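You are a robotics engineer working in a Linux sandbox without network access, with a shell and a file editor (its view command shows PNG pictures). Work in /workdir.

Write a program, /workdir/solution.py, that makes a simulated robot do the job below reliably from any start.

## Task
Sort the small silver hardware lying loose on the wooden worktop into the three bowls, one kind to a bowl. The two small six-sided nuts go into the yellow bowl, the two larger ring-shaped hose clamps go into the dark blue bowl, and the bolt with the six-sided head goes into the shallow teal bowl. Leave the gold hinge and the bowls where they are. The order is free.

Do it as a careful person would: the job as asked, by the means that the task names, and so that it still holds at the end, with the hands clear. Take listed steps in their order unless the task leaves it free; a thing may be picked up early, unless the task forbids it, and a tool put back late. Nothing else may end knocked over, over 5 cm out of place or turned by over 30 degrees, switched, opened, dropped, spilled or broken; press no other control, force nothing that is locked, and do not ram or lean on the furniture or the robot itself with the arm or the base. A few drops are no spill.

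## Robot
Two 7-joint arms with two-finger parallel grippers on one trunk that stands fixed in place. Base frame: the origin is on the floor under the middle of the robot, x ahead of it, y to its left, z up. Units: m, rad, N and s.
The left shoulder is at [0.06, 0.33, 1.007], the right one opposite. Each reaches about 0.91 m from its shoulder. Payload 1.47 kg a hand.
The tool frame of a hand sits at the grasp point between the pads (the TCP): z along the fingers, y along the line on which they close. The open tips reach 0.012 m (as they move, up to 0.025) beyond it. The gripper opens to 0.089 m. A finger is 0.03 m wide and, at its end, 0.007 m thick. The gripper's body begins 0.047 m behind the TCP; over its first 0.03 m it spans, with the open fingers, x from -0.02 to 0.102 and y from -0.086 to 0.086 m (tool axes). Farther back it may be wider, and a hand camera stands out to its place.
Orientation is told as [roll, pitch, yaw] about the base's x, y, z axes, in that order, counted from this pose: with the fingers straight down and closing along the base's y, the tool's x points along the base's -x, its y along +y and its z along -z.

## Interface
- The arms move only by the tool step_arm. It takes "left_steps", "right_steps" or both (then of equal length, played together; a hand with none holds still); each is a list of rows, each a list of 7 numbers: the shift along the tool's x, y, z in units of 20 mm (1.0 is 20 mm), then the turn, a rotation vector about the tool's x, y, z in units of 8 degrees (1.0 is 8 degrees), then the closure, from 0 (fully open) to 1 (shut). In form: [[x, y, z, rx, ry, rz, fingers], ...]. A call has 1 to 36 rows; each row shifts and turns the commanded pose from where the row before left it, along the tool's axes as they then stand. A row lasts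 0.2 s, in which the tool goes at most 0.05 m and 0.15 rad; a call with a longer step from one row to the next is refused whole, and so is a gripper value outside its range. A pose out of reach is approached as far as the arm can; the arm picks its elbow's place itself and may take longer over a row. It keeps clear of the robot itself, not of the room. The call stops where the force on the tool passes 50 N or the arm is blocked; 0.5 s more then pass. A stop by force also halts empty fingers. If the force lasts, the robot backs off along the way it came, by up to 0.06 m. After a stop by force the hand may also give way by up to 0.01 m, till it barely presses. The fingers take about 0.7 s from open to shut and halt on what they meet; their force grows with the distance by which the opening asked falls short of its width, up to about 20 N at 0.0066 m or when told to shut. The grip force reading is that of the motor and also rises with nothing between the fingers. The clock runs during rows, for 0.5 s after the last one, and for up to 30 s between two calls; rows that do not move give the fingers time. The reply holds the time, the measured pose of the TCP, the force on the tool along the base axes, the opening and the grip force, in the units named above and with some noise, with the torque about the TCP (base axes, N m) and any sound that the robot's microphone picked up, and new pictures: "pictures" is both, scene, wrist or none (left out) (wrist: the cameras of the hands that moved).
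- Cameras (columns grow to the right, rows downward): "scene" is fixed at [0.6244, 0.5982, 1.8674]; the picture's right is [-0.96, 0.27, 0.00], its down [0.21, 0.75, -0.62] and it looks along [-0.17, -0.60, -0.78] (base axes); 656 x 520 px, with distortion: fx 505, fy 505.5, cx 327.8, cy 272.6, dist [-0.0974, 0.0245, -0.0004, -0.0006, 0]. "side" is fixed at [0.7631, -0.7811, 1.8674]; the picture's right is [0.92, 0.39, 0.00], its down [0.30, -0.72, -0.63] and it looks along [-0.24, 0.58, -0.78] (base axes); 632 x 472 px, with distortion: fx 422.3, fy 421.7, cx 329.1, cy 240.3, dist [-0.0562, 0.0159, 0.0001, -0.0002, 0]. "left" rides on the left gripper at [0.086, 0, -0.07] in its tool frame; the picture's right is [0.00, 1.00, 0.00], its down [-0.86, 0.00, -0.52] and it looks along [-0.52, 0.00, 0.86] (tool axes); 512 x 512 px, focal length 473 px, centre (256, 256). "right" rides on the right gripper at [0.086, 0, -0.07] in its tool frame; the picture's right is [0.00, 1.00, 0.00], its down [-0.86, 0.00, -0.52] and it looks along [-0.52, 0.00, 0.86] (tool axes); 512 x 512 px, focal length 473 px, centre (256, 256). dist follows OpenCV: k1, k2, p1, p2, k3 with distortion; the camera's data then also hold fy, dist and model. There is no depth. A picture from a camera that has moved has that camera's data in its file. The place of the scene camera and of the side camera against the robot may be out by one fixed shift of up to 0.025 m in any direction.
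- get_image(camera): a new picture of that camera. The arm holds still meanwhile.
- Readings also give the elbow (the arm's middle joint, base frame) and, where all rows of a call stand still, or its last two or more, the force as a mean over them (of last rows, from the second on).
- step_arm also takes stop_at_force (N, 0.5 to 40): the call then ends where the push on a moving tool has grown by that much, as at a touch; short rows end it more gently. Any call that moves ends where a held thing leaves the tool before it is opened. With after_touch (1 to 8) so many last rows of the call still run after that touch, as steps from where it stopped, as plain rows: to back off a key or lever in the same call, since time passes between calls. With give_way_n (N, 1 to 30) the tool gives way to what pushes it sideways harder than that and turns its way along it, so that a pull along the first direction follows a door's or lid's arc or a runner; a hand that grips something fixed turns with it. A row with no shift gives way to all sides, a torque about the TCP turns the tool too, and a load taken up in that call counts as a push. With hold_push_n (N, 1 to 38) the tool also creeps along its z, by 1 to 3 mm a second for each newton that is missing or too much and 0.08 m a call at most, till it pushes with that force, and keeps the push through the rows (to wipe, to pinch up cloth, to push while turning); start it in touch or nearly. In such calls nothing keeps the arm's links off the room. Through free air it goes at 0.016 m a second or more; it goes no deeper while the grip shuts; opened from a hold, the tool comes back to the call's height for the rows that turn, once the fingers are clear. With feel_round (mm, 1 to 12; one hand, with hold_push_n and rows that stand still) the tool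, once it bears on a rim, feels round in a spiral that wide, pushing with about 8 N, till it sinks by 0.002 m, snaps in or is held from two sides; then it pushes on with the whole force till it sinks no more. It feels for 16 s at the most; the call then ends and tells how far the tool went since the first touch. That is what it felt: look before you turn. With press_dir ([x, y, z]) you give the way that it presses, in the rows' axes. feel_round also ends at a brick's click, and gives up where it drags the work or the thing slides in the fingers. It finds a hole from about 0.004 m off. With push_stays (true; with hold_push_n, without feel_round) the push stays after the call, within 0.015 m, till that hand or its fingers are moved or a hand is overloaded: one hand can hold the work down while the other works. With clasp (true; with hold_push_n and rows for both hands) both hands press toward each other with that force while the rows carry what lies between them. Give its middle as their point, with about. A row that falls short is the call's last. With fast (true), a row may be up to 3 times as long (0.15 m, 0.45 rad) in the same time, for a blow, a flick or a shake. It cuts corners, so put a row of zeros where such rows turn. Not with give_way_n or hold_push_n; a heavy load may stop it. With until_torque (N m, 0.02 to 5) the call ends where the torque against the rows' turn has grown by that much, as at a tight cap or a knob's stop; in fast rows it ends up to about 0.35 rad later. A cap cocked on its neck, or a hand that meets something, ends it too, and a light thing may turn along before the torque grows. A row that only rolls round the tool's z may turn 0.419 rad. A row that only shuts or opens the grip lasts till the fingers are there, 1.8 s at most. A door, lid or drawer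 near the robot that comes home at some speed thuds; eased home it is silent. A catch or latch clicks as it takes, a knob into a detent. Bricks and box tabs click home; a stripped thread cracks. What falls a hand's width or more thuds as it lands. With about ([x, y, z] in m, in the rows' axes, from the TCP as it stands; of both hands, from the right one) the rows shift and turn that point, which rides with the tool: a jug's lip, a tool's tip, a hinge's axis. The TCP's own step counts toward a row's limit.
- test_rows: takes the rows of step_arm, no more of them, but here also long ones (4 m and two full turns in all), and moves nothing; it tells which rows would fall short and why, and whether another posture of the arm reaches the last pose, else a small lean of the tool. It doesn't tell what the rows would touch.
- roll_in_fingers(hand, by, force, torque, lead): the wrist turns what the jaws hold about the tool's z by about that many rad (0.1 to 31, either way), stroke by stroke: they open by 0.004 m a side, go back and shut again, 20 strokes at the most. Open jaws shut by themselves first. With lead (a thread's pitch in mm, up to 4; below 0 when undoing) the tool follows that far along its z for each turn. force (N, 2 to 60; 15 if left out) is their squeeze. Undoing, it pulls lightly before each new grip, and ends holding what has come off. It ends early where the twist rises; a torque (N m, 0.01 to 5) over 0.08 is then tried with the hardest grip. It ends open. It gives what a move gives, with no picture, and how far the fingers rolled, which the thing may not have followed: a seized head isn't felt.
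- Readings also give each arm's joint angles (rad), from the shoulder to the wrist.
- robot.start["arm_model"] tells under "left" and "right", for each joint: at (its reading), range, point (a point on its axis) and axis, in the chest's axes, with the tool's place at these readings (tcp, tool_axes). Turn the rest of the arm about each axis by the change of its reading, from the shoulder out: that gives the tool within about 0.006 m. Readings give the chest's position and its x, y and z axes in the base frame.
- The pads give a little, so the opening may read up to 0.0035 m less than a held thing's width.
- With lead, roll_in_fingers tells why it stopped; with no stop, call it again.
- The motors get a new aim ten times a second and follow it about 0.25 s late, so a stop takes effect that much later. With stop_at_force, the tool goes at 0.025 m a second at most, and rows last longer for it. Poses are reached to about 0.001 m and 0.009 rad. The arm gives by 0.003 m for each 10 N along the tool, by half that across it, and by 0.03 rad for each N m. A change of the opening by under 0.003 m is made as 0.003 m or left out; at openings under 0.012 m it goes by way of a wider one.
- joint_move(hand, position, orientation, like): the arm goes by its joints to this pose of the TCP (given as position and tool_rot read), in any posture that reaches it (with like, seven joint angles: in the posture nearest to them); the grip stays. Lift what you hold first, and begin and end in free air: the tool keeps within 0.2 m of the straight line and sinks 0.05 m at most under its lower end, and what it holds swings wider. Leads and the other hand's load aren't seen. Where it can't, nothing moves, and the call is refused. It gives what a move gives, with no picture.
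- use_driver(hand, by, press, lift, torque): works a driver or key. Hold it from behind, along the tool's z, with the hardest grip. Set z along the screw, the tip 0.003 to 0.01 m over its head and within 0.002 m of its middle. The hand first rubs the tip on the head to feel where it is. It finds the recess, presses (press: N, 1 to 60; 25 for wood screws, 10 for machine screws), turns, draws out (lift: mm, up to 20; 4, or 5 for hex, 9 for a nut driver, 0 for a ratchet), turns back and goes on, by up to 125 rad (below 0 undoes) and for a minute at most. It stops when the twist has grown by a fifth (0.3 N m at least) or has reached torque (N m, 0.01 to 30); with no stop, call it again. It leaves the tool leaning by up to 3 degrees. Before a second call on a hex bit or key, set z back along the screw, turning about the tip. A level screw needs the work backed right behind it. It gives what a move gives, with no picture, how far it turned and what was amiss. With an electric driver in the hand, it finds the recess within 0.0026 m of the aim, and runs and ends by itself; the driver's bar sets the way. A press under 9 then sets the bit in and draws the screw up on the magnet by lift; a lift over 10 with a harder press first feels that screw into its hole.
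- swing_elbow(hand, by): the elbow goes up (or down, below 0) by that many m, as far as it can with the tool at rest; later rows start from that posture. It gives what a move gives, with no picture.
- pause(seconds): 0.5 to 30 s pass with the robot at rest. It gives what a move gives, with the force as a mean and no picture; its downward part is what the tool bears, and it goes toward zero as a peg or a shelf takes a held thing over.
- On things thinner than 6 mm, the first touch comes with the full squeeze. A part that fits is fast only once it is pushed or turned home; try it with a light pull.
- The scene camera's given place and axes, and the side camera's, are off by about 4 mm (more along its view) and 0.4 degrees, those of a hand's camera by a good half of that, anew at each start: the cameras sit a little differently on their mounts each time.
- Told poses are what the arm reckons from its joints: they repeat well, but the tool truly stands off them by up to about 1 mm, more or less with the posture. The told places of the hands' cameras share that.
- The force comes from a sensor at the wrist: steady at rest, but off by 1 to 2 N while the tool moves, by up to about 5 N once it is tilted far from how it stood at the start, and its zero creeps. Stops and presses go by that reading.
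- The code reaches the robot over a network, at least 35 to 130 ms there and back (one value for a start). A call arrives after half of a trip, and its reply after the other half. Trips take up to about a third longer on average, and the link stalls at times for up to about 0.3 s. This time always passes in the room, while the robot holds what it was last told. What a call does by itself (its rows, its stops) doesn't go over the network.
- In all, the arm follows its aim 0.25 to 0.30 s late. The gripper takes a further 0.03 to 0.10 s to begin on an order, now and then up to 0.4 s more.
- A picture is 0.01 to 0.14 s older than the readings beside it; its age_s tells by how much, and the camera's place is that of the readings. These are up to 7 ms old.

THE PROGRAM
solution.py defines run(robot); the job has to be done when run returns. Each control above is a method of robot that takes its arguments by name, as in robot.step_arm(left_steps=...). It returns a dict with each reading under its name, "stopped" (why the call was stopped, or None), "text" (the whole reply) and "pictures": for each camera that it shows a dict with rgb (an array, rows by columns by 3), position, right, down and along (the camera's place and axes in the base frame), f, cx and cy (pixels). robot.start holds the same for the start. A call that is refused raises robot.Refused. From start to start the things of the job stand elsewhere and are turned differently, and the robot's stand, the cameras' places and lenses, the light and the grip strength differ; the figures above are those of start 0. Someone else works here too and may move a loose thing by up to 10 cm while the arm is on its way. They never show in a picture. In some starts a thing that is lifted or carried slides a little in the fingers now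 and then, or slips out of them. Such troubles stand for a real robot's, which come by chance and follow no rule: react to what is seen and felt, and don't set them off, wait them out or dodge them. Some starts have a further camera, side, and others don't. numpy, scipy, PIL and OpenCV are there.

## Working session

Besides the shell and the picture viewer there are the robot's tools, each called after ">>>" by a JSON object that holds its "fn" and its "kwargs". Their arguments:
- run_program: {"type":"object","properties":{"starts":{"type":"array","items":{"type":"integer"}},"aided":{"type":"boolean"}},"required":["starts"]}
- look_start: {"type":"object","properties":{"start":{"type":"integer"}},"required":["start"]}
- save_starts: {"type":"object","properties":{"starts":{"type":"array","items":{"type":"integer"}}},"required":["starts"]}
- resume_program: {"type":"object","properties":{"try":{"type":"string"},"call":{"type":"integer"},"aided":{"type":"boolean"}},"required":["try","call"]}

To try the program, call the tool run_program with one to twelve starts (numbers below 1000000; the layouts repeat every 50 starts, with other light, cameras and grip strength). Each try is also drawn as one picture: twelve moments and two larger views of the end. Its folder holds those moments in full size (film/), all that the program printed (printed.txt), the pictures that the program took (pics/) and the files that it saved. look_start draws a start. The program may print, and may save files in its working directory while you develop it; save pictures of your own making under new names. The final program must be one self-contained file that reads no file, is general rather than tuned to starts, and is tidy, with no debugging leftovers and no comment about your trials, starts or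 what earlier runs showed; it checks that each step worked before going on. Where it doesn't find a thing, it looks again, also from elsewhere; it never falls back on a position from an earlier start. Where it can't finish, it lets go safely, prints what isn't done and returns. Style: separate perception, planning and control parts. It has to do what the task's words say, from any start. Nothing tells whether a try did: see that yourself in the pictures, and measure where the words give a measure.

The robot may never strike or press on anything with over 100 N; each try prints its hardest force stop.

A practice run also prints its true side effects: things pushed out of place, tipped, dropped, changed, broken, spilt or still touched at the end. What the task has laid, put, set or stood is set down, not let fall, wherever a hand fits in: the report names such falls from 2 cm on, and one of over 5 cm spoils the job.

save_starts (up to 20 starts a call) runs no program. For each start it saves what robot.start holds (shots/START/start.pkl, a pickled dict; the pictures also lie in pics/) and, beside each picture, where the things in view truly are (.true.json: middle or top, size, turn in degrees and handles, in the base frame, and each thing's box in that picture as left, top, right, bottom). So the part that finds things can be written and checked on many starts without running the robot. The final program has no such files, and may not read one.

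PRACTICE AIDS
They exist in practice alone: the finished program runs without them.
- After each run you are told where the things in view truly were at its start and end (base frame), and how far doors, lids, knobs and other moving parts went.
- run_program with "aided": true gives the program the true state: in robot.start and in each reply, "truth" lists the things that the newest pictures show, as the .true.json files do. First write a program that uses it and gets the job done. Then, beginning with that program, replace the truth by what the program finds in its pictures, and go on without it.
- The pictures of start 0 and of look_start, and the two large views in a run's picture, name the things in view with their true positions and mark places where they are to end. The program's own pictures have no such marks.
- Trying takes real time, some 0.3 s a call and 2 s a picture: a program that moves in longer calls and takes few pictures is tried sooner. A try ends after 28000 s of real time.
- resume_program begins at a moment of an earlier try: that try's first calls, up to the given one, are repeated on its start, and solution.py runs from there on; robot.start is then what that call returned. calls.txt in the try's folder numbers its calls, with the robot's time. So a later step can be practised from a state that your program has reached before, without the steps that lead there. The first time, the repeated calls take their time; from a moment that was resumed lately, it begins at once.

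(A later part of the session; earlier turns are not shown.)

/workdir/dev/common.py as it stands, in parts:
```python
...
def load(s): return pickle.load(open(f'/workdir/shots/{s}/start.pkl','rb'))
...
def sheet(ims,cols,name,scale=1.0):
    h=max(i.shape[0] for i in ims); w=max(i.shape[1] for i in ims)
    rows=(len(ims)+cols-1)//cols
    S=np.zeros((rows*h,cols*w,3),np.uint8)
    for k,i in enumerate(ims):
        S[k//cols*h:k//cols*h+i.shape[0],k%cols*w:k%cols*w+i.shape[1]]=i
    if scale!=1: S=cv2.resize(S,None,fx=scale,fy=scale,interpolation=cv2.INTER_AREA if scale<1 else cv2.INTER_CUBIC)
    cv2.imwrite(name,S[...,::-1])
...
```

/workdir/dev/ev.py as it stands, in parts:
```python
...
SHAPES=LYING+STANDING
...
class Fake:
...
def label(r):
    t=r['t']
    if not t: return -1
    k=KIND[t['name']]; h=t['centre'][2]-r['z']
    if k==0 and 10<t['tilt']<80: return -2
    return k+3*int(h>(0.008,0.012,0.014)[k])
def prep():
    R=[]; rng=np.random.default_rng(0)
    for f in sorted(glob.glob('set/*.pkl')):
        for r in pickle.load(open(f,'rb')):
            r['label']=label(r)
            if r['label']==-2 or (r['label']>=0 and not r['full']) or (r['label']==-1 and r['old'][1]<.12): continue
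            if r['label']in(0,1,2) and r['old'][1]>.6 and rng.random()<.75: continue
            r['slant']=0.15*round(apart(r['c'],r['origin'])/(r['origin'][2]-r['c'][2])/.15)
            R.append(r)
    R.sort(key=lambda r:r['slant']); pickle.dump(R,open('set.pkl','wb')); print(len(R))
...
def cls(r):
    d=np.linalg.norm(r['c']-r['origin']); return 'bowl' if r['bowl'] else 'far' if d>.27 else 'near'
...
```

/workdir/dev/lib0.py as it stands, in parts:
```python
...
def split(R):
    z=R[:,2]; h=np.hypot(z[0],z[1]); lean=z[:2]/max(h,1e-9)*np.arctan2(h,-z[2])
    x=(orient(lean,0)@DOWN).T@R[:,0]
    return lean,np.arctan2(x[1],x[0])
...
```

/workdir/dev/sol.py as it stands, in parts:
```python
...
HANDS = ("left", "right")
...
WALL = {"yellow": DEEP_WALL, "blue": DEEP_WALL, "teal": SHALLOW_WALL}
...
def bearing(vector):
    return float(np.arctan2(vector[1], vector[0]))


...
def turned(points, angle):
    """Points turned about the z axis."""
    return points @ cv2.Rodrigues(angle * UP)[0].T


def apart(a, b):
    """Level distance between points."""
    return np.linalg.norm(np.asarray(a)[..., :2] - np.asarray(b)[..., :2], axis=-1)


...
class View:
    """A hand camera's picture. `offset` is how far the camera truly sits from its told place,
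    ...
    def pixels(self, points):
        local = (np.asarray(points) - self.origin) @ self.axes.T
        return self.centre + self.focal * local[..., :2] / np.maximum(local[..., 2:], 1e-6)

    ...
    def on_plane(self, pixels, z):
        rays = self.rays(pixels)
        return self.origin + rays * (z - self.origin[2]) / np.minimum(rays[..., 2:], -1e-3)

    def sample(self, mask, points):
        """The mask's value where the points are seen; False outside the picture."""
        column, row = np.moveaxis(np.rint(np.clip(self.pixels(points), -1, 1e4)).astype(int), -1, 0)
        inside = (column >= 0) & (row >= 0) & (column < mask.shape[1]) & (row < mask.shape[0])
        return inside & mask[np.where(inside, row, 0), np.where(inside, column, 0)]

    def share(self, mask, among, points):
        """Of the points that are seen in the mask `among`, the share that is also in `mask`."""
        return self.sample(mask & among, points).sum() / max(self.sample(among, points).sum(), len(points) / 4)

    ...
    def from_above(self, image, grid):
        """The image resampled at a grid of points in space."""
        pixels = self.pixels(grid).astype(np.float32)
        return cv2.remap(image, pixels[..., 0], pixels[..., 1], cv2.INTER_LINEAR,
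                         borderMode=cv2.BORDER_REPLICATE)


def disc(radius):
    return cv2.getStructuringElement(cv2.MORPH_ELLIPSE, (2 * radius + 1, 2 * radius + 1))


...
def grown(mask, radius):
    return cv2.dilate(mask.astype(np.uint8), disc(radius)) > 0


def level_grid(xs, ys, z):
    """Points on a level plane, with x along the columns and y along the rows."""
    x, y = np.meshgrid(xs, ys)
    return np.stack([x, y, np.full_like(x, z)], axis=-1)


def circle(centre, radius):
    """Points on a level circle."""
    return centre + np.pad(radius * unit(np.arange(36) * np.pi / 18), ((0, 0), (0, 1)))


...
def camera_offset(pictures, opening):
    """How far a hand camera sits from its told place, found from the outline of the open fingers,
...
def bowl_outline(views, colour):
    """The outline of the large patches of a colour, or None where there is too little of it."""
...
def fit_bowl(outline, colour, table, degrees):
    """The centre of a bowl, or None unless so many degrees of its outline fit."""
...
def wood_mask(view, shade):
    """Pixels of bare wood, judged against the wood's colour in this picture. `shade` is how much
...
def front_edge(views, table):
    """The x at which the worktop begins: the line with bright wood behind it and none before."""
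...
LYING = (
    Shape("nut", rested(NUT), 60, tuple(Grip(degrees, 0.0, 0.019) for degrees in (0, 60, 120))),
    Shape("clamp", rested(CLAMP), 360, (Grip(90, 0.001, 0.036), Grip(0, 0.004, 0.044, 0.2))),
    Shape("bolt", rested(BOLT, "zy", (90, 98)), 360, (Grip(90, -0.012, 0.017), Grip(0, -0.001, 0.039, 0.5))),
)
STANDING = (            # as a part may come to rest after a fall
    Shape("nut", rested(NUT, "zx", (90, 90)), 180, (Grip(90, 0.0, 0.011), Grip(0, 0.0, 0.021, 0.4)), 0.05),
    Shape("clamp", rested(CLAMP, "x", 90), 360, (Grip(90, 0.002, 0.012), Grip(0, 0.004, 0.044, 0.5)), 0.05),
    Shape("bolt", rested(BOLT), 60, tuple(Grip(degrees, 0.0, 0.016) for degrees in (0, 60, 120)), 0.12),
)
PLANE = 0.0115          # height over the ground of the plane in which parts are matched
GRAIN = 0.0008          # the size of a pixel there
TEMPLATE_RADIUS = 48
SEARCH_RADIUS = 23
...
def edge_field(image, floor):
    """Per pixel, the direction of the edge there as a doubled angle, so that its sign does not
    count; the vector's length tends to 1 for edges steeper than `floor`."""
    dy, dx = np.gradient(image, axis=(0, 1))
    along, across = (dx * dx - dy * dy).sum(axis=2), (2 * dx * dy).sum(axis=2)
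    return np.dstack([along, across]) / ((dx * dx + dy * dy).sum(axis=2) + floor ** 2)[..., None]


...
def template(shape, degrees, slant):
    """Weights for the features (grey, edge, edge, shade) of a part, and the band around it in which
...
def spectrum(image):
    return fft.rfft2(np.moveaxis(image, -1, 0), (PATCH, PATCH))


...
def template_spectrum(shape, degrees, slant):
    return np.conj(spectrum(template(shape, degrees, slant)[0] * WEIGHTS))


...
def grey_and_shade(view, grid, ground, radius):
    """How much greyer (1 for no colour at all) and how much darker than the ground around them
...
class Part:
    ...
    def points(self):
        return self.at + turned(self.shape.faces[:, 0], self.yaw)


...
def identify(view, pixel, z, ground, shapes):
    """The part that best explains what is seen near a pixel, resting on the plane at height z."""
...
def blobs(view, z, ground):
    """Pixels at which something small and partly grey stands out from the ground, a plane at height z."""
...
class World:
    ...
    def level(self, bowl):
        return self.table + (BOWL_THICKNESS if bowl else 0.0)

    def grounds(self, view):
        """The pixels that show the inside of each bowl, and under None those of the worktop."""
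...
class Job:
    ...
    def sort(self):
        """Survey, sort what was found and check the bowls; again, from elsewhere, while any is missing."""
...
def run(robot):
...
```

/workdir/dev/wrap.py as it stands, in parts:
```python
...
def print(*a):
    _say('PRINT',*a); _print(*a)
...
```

View /workdir/dev/a.png

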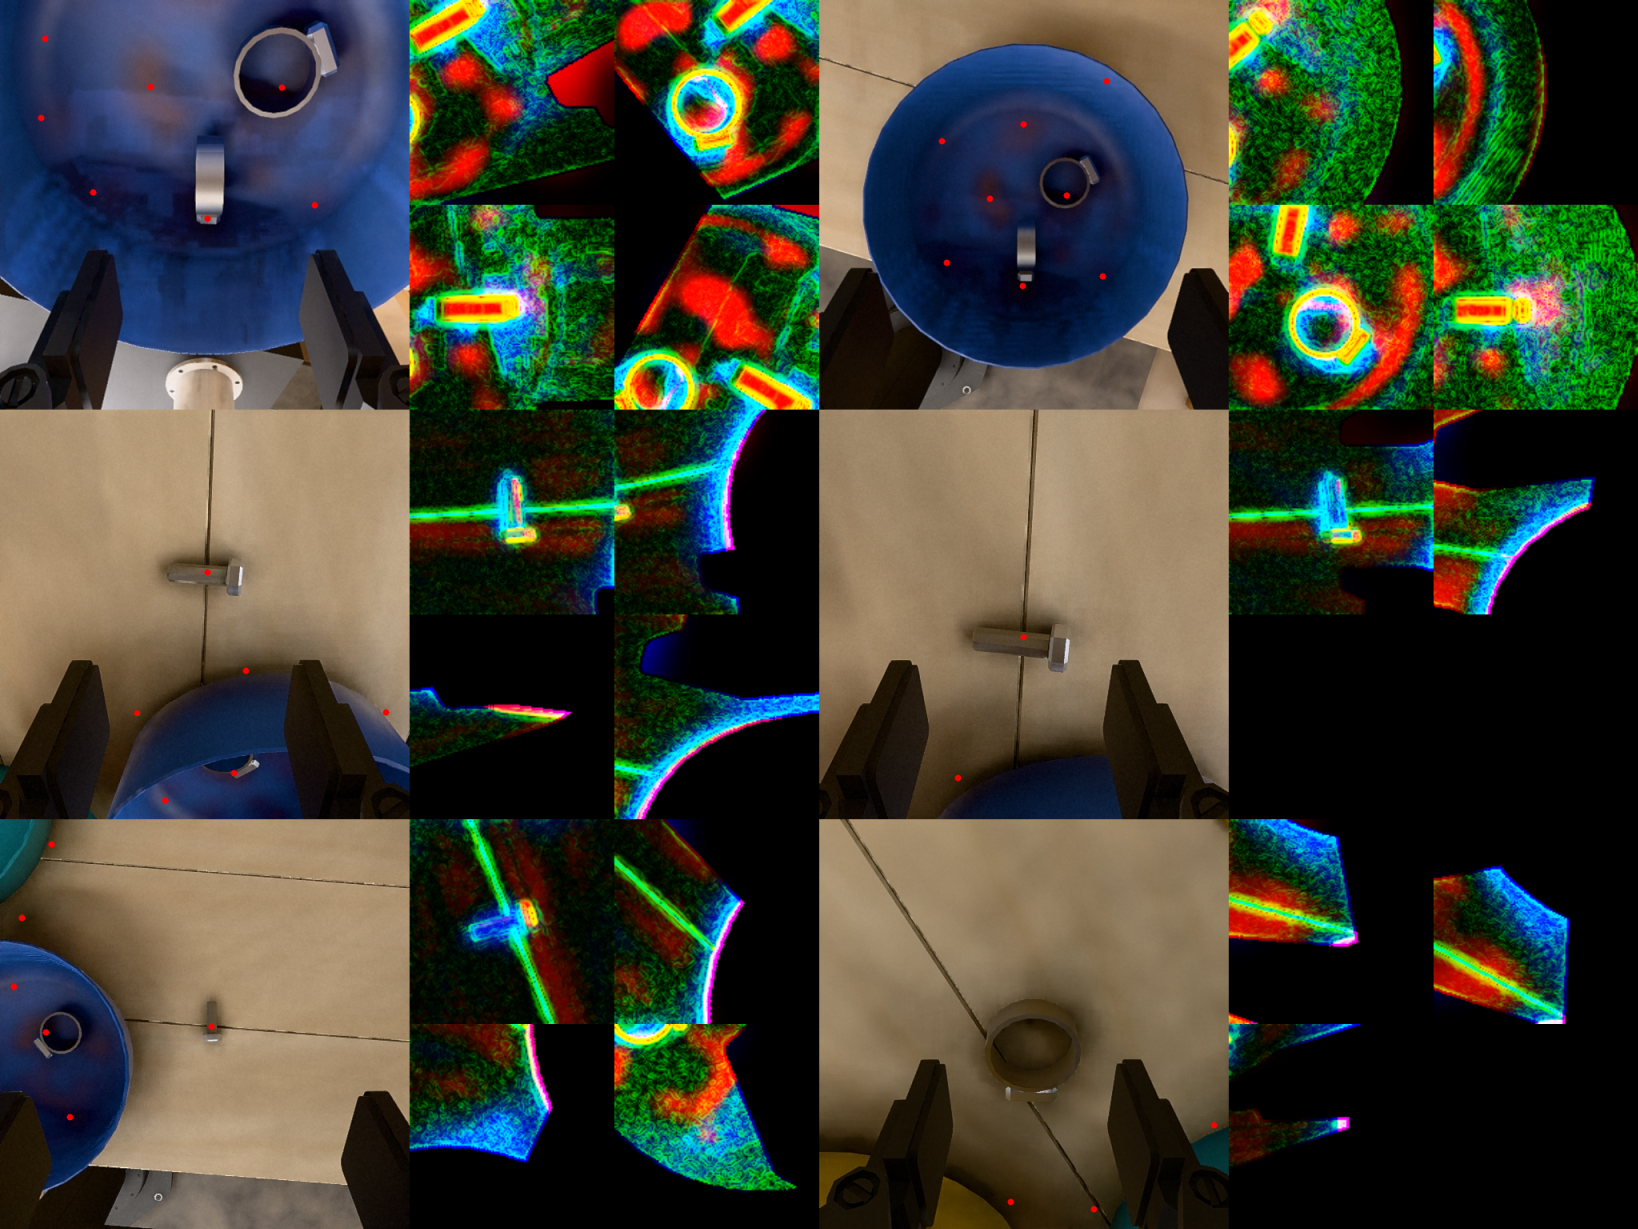

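```bash
cd /workdir/dev; cat > mkset.py <<'E'
# dataset of proposal patches, aligned with the view direction
from common import *
from sol import *
import sys,ast,multiprocessing as mp
cv2.setNumThreads(1)
KIND={'hex nut':'nut','hose clamp':'clamp','hex bolt':'bolt'}
def source(run):
    D=pickle.load(open(f'/workdir/runs/{run}/log.pkl','rb'))
    if isinstance(D,dict): L=[dict(e,truth=D['things'],n=i) for i,e in enumerate(D['log'])]
    else: L=[e for e in D if e['n']>=0]
    if run.startswith('009'):
        off={'right':camera_offset([e['pic'] for e in L if e['state']['right_width']>.088],.0888)}; W=World(.94,.38,{},None)
    else:
        S=[e for e in L if 'survey' in e['tag']][:18]
        off={h:camera_offset([e['pic'] for e in S if e['cam']==h],.0888) for h in HANDS}
        V=[View(e['pic'],off[e['cam']],.0888) for e in S]
        W=World(.94,front_edge(V,.94),{c:fit_bowl(bowl_outline(V,c),c,.94,100) for c in WALL},None)
    return L,off,W
def one(run):
    L,off,W=source(run); R=[]; last=None
    for e in L:
        TP=[t for t in e['truth'] if t['name'] in KIND]
        for t in e['truth']:
            if t['name'] in('dog bowl','water pan') and W.bowls:
                c='teal' if t['name']=='water pan' else min(('yellow','blue'),key=lambda c:apart(W.bowls[c],t['centre']))
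                if apart(W.bowls[c],t['centre'])>.012: W.bowls[c]=np.array(t['centre'][:2])
        held=e['tag'].endswith(('put','set_down','put/look_at')) and e['state'][e['cam']+'_width']<.05
        if e['tag'].endswith('set_down') or 'put/look_at' in e['tag']: continue
        v=View(e['pic'],off[e['cam']],e['state'][e['cam']+'_width'],held); wood=wood_mask(v,1.0); G=W.grounds(v)
        for bowl,ground in G.items():
            z=W.level(bowl); P=[(px,True) for px in blobs(v,z,ground)]
            for t in TP:
                tc=np.array(t['centre']); tb=next((c for c in W.bowls if apart(W.bowls[c],tc)<.085),None)
                if tb==bowl and tc[2]<.965 and v.sample(ground,circle(tc,.02)).all() and all(apart(v.on_plane(px,z+PLANE),tc)>.018 for px,_ in P):
                    P.append((v.pixels(tc),False))
            for px,proposed in P:
                c=v.on_plane(px,z+PLANE)
                ok=apart(c,W.bowls[bowl])<WALL[bowl][1][0] if bowl else v.share(wood,ground,circle(c,.04))>.6
                if not ok or apart(c,v.origin)>1.3*(v.origin[2]-z): continue
                t=min(TP,key=lambda t:apart(t['centre'],c)); d=apart(t['centre'],c)
                if .018<d<.04: continue
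                t=t if d<=.018 and t['centre'][2]<.965 else None
                old=identify(v,px,z,ground,LYING+STANDING)
                if t is None and (old.score<0 or v.sample(ground,old.points()).mean()<.7): continue
                az=bearing(c-v.origin); st=np.arange(-80,81)*GRAIN
                g=c+turned(level_grid(st,st,0),az)
                R.append(dict(run=run,n=e['n'],tag=e['tag'],bowl=bowl,c=c,az=az,origin=v.origin,focal=v.focal,z=z,t=t,old=(old.shape.kind,float(old.score),old.at,old.yaw),proposed=proposed,
                    full=bool(t and v.sample(ground,circle(np.array(t['centre']),.02)).all()),rgb=v.from_above(v.rgb,g),valid=np.packbits(v.sample(ground,g)),log=v.from_above(v.log,g).astype(np.float16)))
    pickle.dump(R,open(f'/workdir/dev/set/{run}.pkl','wb')); return len(R)
if __name__=='__main__':
    os.makedirs('set',exist_ok=True)
    runs=[os.path.basename(p) for a in sys.argv[1:] for p in sorted(glob.glob(f'/workdir/runs/{a}'))]
    print(mp.Pool(2).map(one,runs,1))
E
ls set; df -h /workdir | tail -1; time python mkset.py '00[45679]_*' '010_*'
```

```text
004_start0.pkl
004_start1.pkl
004_start2.pkl
004_start3.pkl
004_start4.pkl
004_start5.pkl
004_start6.pkl
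004_start7.pkl
004_start8.pkl
004_start9.pkl
005_start10.pkl
005_start11.pkl
005_start12.pkl
005_start13.pkl
005_start14.pkl
005_start15.pkl
005_start16.pkl
005_start17.pkl
005_start18.pkl
005_start19.pkl
007_start0.pkl
007_start1.pkl
007_start2.pkl
007_start3.pkl
009_start0.pkl
009_start2.pkl
/dev/vda        252G  4.6G   77G   6% /
[55, 68, 64, 70, 62, 59, 57, 51, 71, 63, 57, 74, 70, 71, 54, 55, 46, 51, 56, 60, 172, 232, 179, 319, 87, 125, 103, 124, 173, 67, 102, 116, 193, 186, 293, 107, 217, 208]
real	6m58.118s
user	13m3.323s
sys	0m5.315s
```

```bash
cd /workdir/dev; cat > ev4.py <<'E'
from ev import *
import ev
R=[]
for f in sorted(glob.glob('set/*.pkl')):
    for r in pickle.load(open(f,'rb')):
        r['label']=label(r)
        if r['label']==-2 or (r['label']>=0 and not r['full']) or (r['run']=='009_start0' and r['n']>=32): continue
        R.append(r)
for c in ('far','near','bowl'):
    for l in range(-1,6):
        Q=[r for r in R if cls(r)==c and r['label']==l]
        if Q: print(c,l,len(Q),'unproposed',sum(not r['proposed'] for r in Q),np.round(np.percentile([r['old'][1] for r in Q],(0,2,10,50,90,98,100)),2),'wrong kind',sum(r['old'][0]!=SHAPES[l].kind for r in Q) if l>=0 else '')
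T=sorted([r for r in R if r['label']>=0],key=lambda r:r['old'][1])[:24]+sorted([r for r in R if r['label']<0],key=lambda r:-r['old'][1])[:24]+[r for r in R if not r['proposed']][::max(1,sum(not r['proposed'] for r in R)//24)][:24]
ims=[]
for r in T:
    im=r['rgb'][10:150,10:150].copy(); cv2.putText(im,f"{r['label']} {r['old'][0][0]}{r['old'][1]:.2f} {cls(r)[0]}",(2,12),0,.45,(255,255,255),1); cv2.putText(im,r['run'].replace('_start','/')+':%d'%r['n'],(2,135),0,.42,(255,255,255),1); ims.append(im)
sheet(ims,12,'a.png')
E
python ev4.py
```

```text
far -1 1720 unproposed 0 [0.   0.   0.01 0.07 0.16 0.22 0.51] wrong kind 
far 0 246 unproposed 2 [0.48 0.54 0.65 0.81 0.91 0.95 0.97] wrong kind 0
far 1 245 unproposed 0 [0.37 0.47 0.53 0.63 0.77 0.83 0.88] wrong kind 0
far 2 132 unproposed 0 [0.19 0.28 0.38 0.55 0.67 0.69 0.74] wrong kind 0
far 3 12 unproposed 0 [0.38 0.39 0.44 0.49 0.52 0.53 0.53] wrong kind 0
far 4 13 unproposed 0 [0.47 0.47 0.48 0.52 0.56 0.57 0.57] wrong kind 0
near -1 112 unproposed 0 [0.   0.   0.01 0.07 0.15 0.29 0.33] wrong kind 
near 0 214 unproposed 2 [0.11 0.71 0.84 0.92 0.99 1.02 1.07] wrong kind 2
near 1 208 unproposed 1 [0.47 0.54 0.66 0.81 0.94 0.98 1.03] wrong kind 0
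near 2 72 unproposed 0 [0.3  0.34 0.41 0.6  0.71 0.77 0.82] wrong kind 0
near 3 16 unproposed 0 [0.55 0.55 0.57 0.63 0.69 0.72 0.73] wrong kind 0
near 4 17 unproposed 0 [0.41 0.42 0.43 0.5  0.58 0.6  0.6 ] wrong kind 0
bowl -1 533 unproposed 0 [0.   0.   0.01 0.04 0.09 0.14 0.25] wrong kind 
bowl 0 135 unproposed 0 [0.21 0.45 0.55 0.69 0.79 0.83 0.83] wrong kind 0
bowl 1 113 unproposed 20 [0.32 0.38 0.49 0.61 0.71 0.74 0.84] wrong kind 0
bowl 2 51 unproposed 0 [0.35 0.39 0.48 0.59 0.74 0.8  0.8 ] wrong kind 0
bowl 4 10 unproposed 8 [0.18 0.18 0.19 0.26 0.33 0.37 0.39] wrong kind 0
```

View /workdir/dev/a.png

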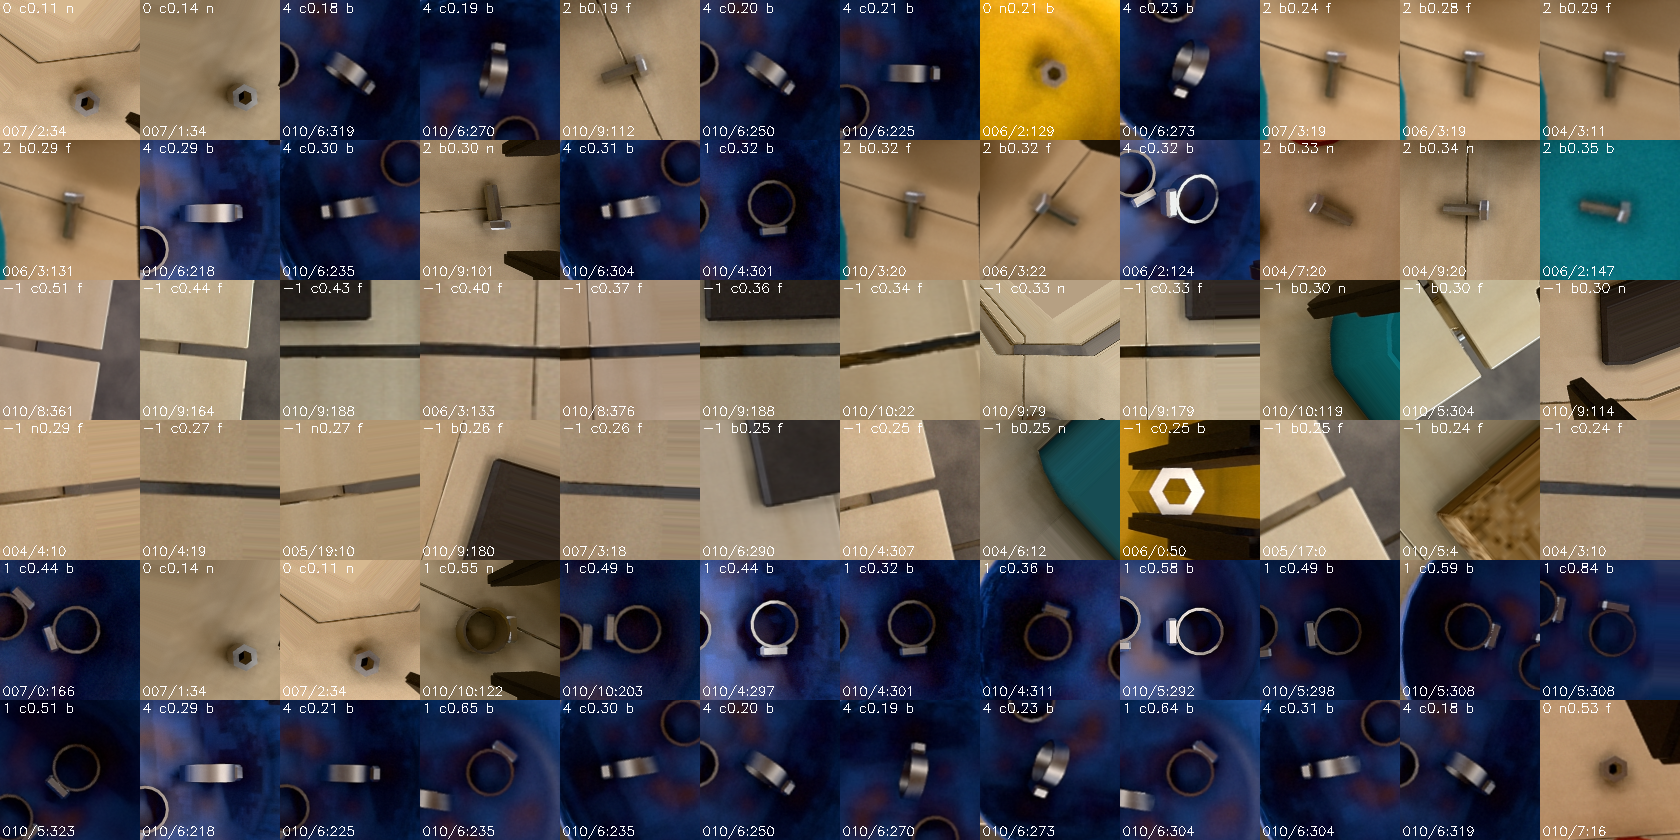

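```bash
cd /workdir/dev; cat > ev5.py <<'E'
from ev import *
import sol
def load_set():
    R=[]; rng=np.random.default_rng(0)
    for f in sorted(glob.glob('set/*.pkl')):
        for r in pickle.load(open(f,'rb')):
            r['label']=l=label(r); s=r['old'][1]
            if l==-2 or (l>=0 and not r['full']) or (r['run']=='009_start0' and r['n']>=32) or (r['run'][:3]=='007' and r['n']==34) or r['run'][:3]=='006': continue
            if l==-1 and s<(.1 if r['bowl'] else .17): continue
            if l>=0 and s>.55 and rng.random()<.85: continue
            r['slant']=apart(r['c'],r['origin'])/(r['origin'][2]-r['c'][2]); del r['rgb']
            R.append(r)
    R.sort(key=lambda r:r['slant']); return R
def feats(view,centre,turn,bowl,P):
    steps = np.arange(-TEMPLATE_RADIUS - SEARCH_RADIUS, TEMPLATE_RADIUS + SEARCH_RADIUS + 1) * GRAIN
    grey, shade, valid = grey_and_shade(view, centre + turned(level_grid(steps, steps, 0.0), turn), None, 40)
    coarse = max(1.0, np.linalg.norm(view.origin - centre) / view.focal / GRAIN)
    crisp = np.dstack([shade, 0.5 * grey]); crisp -= cv2.GaussianBlur(crisp, (0, 0), 2.5)
    edges = edge_field(crisp, (P['fb'] if bowl=='blue' else 0.035) / coarse) * ~grown(~valid, 2)[..., None]
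    g,s=(P['gb'],P['sb']) if bowl=='blue' else (2.5,1.5)
    if bowl=='blue' and P['bright']: grey=np.minimum(grey,P['bright']-shade)
    return np.dstack([np.clip(g * grey, -0.3, 1.0), edges, np.clip(s * shade, 0.0, 1.0)]).astype(np.float32),valid
def comps(seen,valid,shape,slant):
    waves, shifts = spectrum(seen), 2 * SEARCH_RADIUS + 1
    def fit(degrees, slant_step):
        model = template_spectrum(shape, degrees % shape.period, slant_step * round(slant / slant_step))
        _, score, _, cell = cv2.minMaxLoc(fft.irfft2((waves * model).sum(axis=0))[:shifts, :shifts])
        return score, degrees, cell
    score, degrees, (column, row) = max(fit(degrees, 0.3) for degrees in range(0, shape.period, 15))
    if score > 0.25: score, degrees, (column, row) = max(fit(degrees + step, 0.1) for step in range(-6, 7, 3))
    weights, band = template(shape, degrees, slant)
    seen = seen[row:row + len(band), column:column + len(band)]; valid=valid[row:row + len(band), column:column + len(band)]
    down, across = np.indices(band.shape) - TEMPLATE_RADIUS
    quarter = ((np.degrees(np.arctan2(down, across)) - degrees + 45) // 90 % 4).astype(int).ravel()
    found, wanted = (np.bincount(quarter, (weights * other)[..., 1:3].sum(axis=2).ravel()) for other in (seen, weights / (np.hypot(weights[..., 1:2], weights[..., 2:3]) + 1e-9)))
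    grey, _, _, shade = cv2.GaussianBlur(seen, (0, 0), 2.5)[band].max(axis=0)
    og,_,_,os_=cv2.morphologyEx(cv2.GaussianBlur(seen,(0,0),1),cv2.MORPH_OPEN,disc(3))[band].max(axis=0)
    t=(weights*seen).sum(axis=(0,1)); e=np.hypot(seen[..., 1], seen[..., 2])[band]
    return [t[0],t[1]+t[2],t[3],(found / (wanted + 0.03)).min(),max(grey,0),shade,e.mean(),max(og,0),os_,np.median(e),1-valid[band].mean(),score]
def one(a):
    i,P=a; r=R[i]; seen,valid=feats(Fake(r),r['c'],r['az'],r['bowl'],P)
    return [comps(seen,valid,s,r['slant']) for s in SHAPES]
W0=np.array([0,0,0,.35,-.2,-.2,-.2,0,0,0,0,1])
if __name__=='__main__':
    R=load_set(); print(len(R))
    base=dict(fb=.035,gb=2.5,sb=1.5,bright=0)
    with mp.Pool(2) as p: C=np.array(p.map(one,[(i,base) for i in range(len(R))],30))
    pickle.dump(([{k:v for k,v in r.items() if k not in('log','valid')} for r in R],C),open('C.pkl','wb'))
    B=[i for i,r in enumerate(R) if r['bowl']=='blue']; lab=np.array([R[i]['label'] for i in B])
    for ch in [{},dict(gb=1.3),dict(gb=1.3,sb=.7),dict(bright=.1),dict(bright=.1,gb=1.5,sb=.7),dict(bright=.1,gb=1.5,sb=.7,fb=.06),dict(bright=.3,gb=1.5,sb=1.,fb=.06),dict(bright=.1,gb=1.5,sb=0,fb=.06)]:
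        with mp.Pool(2) as p: S=np.array(p.map(one,[(i,{**base,**ch}) for i in B],30))@W0
        print(ch,*[(l,np.round(np.percentile(S[lab==l,l],(0,10,50)),2).tolist()) for l in (1,4)],'false',np.round(S[lab<0].max(axis=0),2),'conf',np.round(S[lab==4].max(axis=0),2))
E
time python ev5.py
```

```text
510
{} (1, [0.32, 0.44, 0.51]) (4, [0.18, 0.18, 0.22]) false [0.18 0.12 0.15 0.23 0.13 0.08] conf [-0.06 -0.15  0.15  0.12  0.31  0.05]
{'gb': 1.3} (1, [0.32, 0.48, 0.56]) (4, [0.16, 0.17, 0.22]) false [0.13 0.1  0.14 0.22 0.14 0.07] conf [-0.09 -0.16  0.14  0.05  0.37 -0.05]
{'gb': 1.3, 'sb': 0.7} (1, [0.38, 0.5, 0.59]) (4, [0.17, 0.25, 0.32]) false [0.14 0.1  0.13 0.16 0.13 0.07] conf [-0.04 -0.07  0.22  0.13  0.51  0.05]
{'bright': 0.1} (1, [0.51, 0.6, 0.7]) (4, [0.28, 0.36, 0.42]) false [0.06 0.04 0.09 0.2  0.04 0.08] conf [-0.05 -0.05  0.2   0.09  0.5   0.02]
{'bright': 0.1, 'gb': 1.5, 'sb': 0.7} (1, [0.6, 0.66, 0.77]) (4, [0.39, 0.42, 0.53]) false [0.06 0.03 0.07 0.09 0.04 0.05] conf [-0.    0.07  0.33  0.14  0.61  0.11]
{'bright': 0.1, 'gb': 1.5, 'sb': 0.7, 'fb': 0.06} (1, [0.58, 0.67, 0.75]) (4, [0.38, 0.41, 0.53]) false [0.05 0.03 0.05 0.06 0.03 0.04] conf [0.01 0.08 0.31 0.14 0.6  0.09]
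{'bright': 0.3, 'gb': 1.5, 'sb': 1.0, 'fb': 0.06} (1, [0.53, 0.63, 0.69]) (4, [0.27, 0.3, 0.43]) false [0.09 0.06 0.08 0.09 0.05 0.03] conf [-0.03 -0.02  0.25  0.08  0.5   0.04]
{'bright': 0.1, 'gb': 1.5, 'sb': 0, 'fb': 0.06} (1, [0.6, 0.74, 0.84]) (4, [0.48, 0.5, 0.61]) false [0.05 0.03 0.07 0.07 0.07 0.03] conf [0.13 0.14 0.44 0.35 0.69 0.24]
real	0m59.010s
user	1m46.412s
sys	0m3.864s
```

```bash
cd /workdir/dev; cat > ev6.py <<'E'
import pickle,numpy as np
from scipy import optimize
R,C=pickle.load(open('C.pkl','rb'))
k=[i for i,r in enumerate(R) if r['bowl']!='blue']; R=[R[i] for i in k]; C=C[k]; lab=np.array([r['label'] for r in R])
names='grey edge shade quarter cg cs ce og os emed invalid raw'.split()
def rep(w,tag):
    S=C@w; print(tag,{n:round(x,2) for n,x in zip(names,w) if x})
    print('   true',*[(l,np.round(np.sort(S[lab==l,l])[[0,1,3,6]],2).tolist()) for l in range(5)])
    print('   false',*[np.round(np.sort(S[lab<0,l])[::-1][[0,1,4]],2).tolist() for l in range(6)])
    print('   margin',[round(float((S[lab==l,l]-np.delete(S[lab==l],l,1).max(axis=1)).min()),2) for l in range(5)])
rep(np.array([0,0,0,.35,-.2,-.2,-.2,0,0,0,0,1]),'now')
for use in ([3,4,5,6],[3,7,8,6],[3,7,8,9],[3,7,8,9,10],[0,2,3,7,8,9,10],[0,2,3,4,5,6,7,8,9,10]):
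    def full(x):
        w=np.zeros(12); w[11]=1; w[use]=x[:len(use)]; return w
    def loss(x):
        S=C@full(x); b,a=x[-2:]
        t=S[np.flatnonzero(lab>=0),lab[lab>=0]]; f=S[lab<0][:,:5].max(axis=1)
        return np.logaddexp(0,-a*(t-b)).sum()+np.logaddexp(0,a*(f-b)).sum()+.002*a*a*(1+(x[:-2]**2).sum())
    o=optimize.minimize(loss,np.r_[np.zeros(len(use)),.3,10]); rep(full(o.x),'loss %.1f thr %.2f'%(o.fun,o.x[-2]))
E
python ev6.py
```

```text
now {'quarter': np.float64(0.35), 'cg': np.float64(-0.2), 'cs': np.float64(-0.2), 'ce': np.float64(-0.2), 'raw': np.float64(1.0)}
   true (0, [0.45, 0.46, 0.49, 0.51]) (1, [0.37, 0.41, 0.46, 0.47]) (2, [0.19, 0.24, 0.3, 0.34]) (3, [0.39, 0.44, 0.46, 0.5]) (4, [0.42, 0.43, 0.44, 0.47])
   false [0.1, 0.09, 0.09] [0.21, 0.19, 0.06] [0.3, 0.3, 0.25] [0.28, 0.27, 0.22] [0.51, 0.44, 0.35] [0.19, 0.19, 0.08]
   margin [0.08, 0.26, 0.15, 0.18, 0.1]
loss 38.4 thr 0.22 {'quarter': np.float64(0.44), 'cg': np.float64(-0.26), 'cs': np.float64(-0.36), 'ce': np.float64(-0.12), 'raw': np.float64(1.0)}
   true (0, [0.43, 0.43, 0.44, 0.46]) (1, [0.32, 0.35, 0.37, 0.38]) (2, [0.06, 0.12, 0.18, 0.23]) (3, [0.29, 0.38, 0.4, 0.44]) (4, [0.34, 0.35, 0.35, 0.39])
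   false [-0.0, -0.02, -0.04] [0.09, 0.08, -0.01] [0.2, 0.17, 0.15] [0.19, 0.18, 0.14] [0.42, 0.36, 0.22] [0.11, 0.1, -0.01]
   margin [0.08, 0.29, 0.08, 0.17, 0.09]
loss 41.3 thr 0.27 {'quarter': np.float64(0.47), 'ce': np.float64(-0.18), 'og': np.float64(-0.25), 'os': np.float64(-0.31), 'raw': np.float64(1.0)}
   true (0, [0.46, 0.46, 0.49, 0.5]) (1, [0.35, 0.37, 0.38, 0.42]) (2, [0.12, 0.18, 0.23, 0.27]) (3, [0.34, 0.41, 0.43, 0.47]) (4, [0.37, 0.37, 0.39, 0.43])
   false [0.07, 0.03, 0.01] [0.14, 0.14, 0.04] [0.25, 0.24, 0.22] [0.26, 0.24, 0.19] [0.47, 0.4, 0.28] [0.18, 0.17, 0.04]
   margin [0.06, 0.29, 0.09, 0.18, 0.08]
loss 42.2 thr 0.27 {'quarter': np.float64(0.45), 'og': np.float64(-0.26), 'os': np.float64(-0.32), 'emed': np.float64(-0.05), 'raw': np.float64(1.0)}
   true (0, [0.46, 0.49, 0.5, 0.52]) (1, [0.37, 0.37, 0.39, 0.43]) (2, [0.13, 0.19, 0.24, 0.28]) (3, [0.34, 0.43, 0.43, 0.47]) (4, [0.37, 0.38, 0.4, 0.43])
   false [0.09, 0.05, 0.03] [0.15, 0.14, 0.04] [0.27, 0.24, 0.21] [0.28, 0.25, 0.2] [0.47, 0.4, 0.29] [0.2, 0.18, 0.07]
   margin [0.05, 0.27, 0.09, 0.18, 0.07]
loss 26.0 thr 0.06 {'quarter': np.float64(0.63), 'og': np.float64(-0.42), 'os': np.float64(-0.5), 'emed': np.float64(-0.21), 'invalid': np.float64(-1.04), 'raw': np.float64(1.0)}
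   true (0, [0.34, 0.35, 0.39, 0.41]) (1, [0.02, 0.05, 0.25, 0.27]) (2, [-0.05, 0.04, 0.09, 0.13]) (3, [0.23, 0.33, 0.34, 0.39]) (4, [0.17, 0.19, 0.29, 0.32])
   false [-0.04, -0.18, -0.36] [-0.04, -0.08, -0.24] [0.14, 0.03, -0.02] [-0.14, -0.16, -0.19] [0.17, 0.17, 0.09] [-0.14, -0.15, -0.22]
   margin [0.05, 0.17, 0.01, 0.19, 0.06]
loss 21.0 thr 0.25 {'grey': np.float64(0.28), 'shade': np.float64(1.1), 'quarter': np.float64(1.56), 'og': np.float64(-0.73), 'os': np.float64(-1.02), 'emed': np.float64(-0.46), 'invalid': np.float64(-2.36), 'raw': np.float64(1.0)}
   true (0, [0.61, 0.66, 0.72, 0.79]) (1, [0.3, 0.32, 0.73, 0.78]) (2, [0.16, 0.21, 0.3, 0.34]) (3, [0.46, 0.65, 0.7, 0.83]) (4, [0.43, 0.56, 0.71, 0.77])
   false [0.2, -0.03, -0.43] [0.08, -0.01, -0.27] [0.3, 0.27, 0.08] [-0.06, -0.1, -0.11] [0.37, 0.32, 0.27] [0.05, -0.01, -0.18]
   margin [0.25, 0.64, -0.08, 0.29, 0.07]
loss 18.3 thr -0.05 {'grey': np.float64(0.39), 'shade': np.float64(1.36), 'quarter': np.float64(1.54), 'cg': np.float64(-1.1), 'cs': np.float64(-0.84), 'ce': np.float64(-0.76), 'og': np.float64(0.22), 'os': np.float64(-0.51), 'emed': np.float64(0.15), 'invalid': np.float64(-2.8), 'raw': np.float64(1.0)}
   true (0, [0.27, 0.4, 0.49, 0.65]) (1, [0.01, 0.02, 0.46, 0.56]) (2, [-0.18, -0.08, 0.04, 0.11]) (3, [0.29, 0.51, 0.55, 0.75]) (4, [0.22, 0.49, 0.55, 0.62])
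   false [-0.13, -0.53, -0.82] [-0.19, -0.5, -0.57] [-0.06, -0.17, -0.25] [-0.4, -0.45, -0.56] [0.07, 0.07, -0.07] [-0.27, -0.46, -0.52]
   margin [0.29, 0.68, -0.28, 0.29, 0.08]
```

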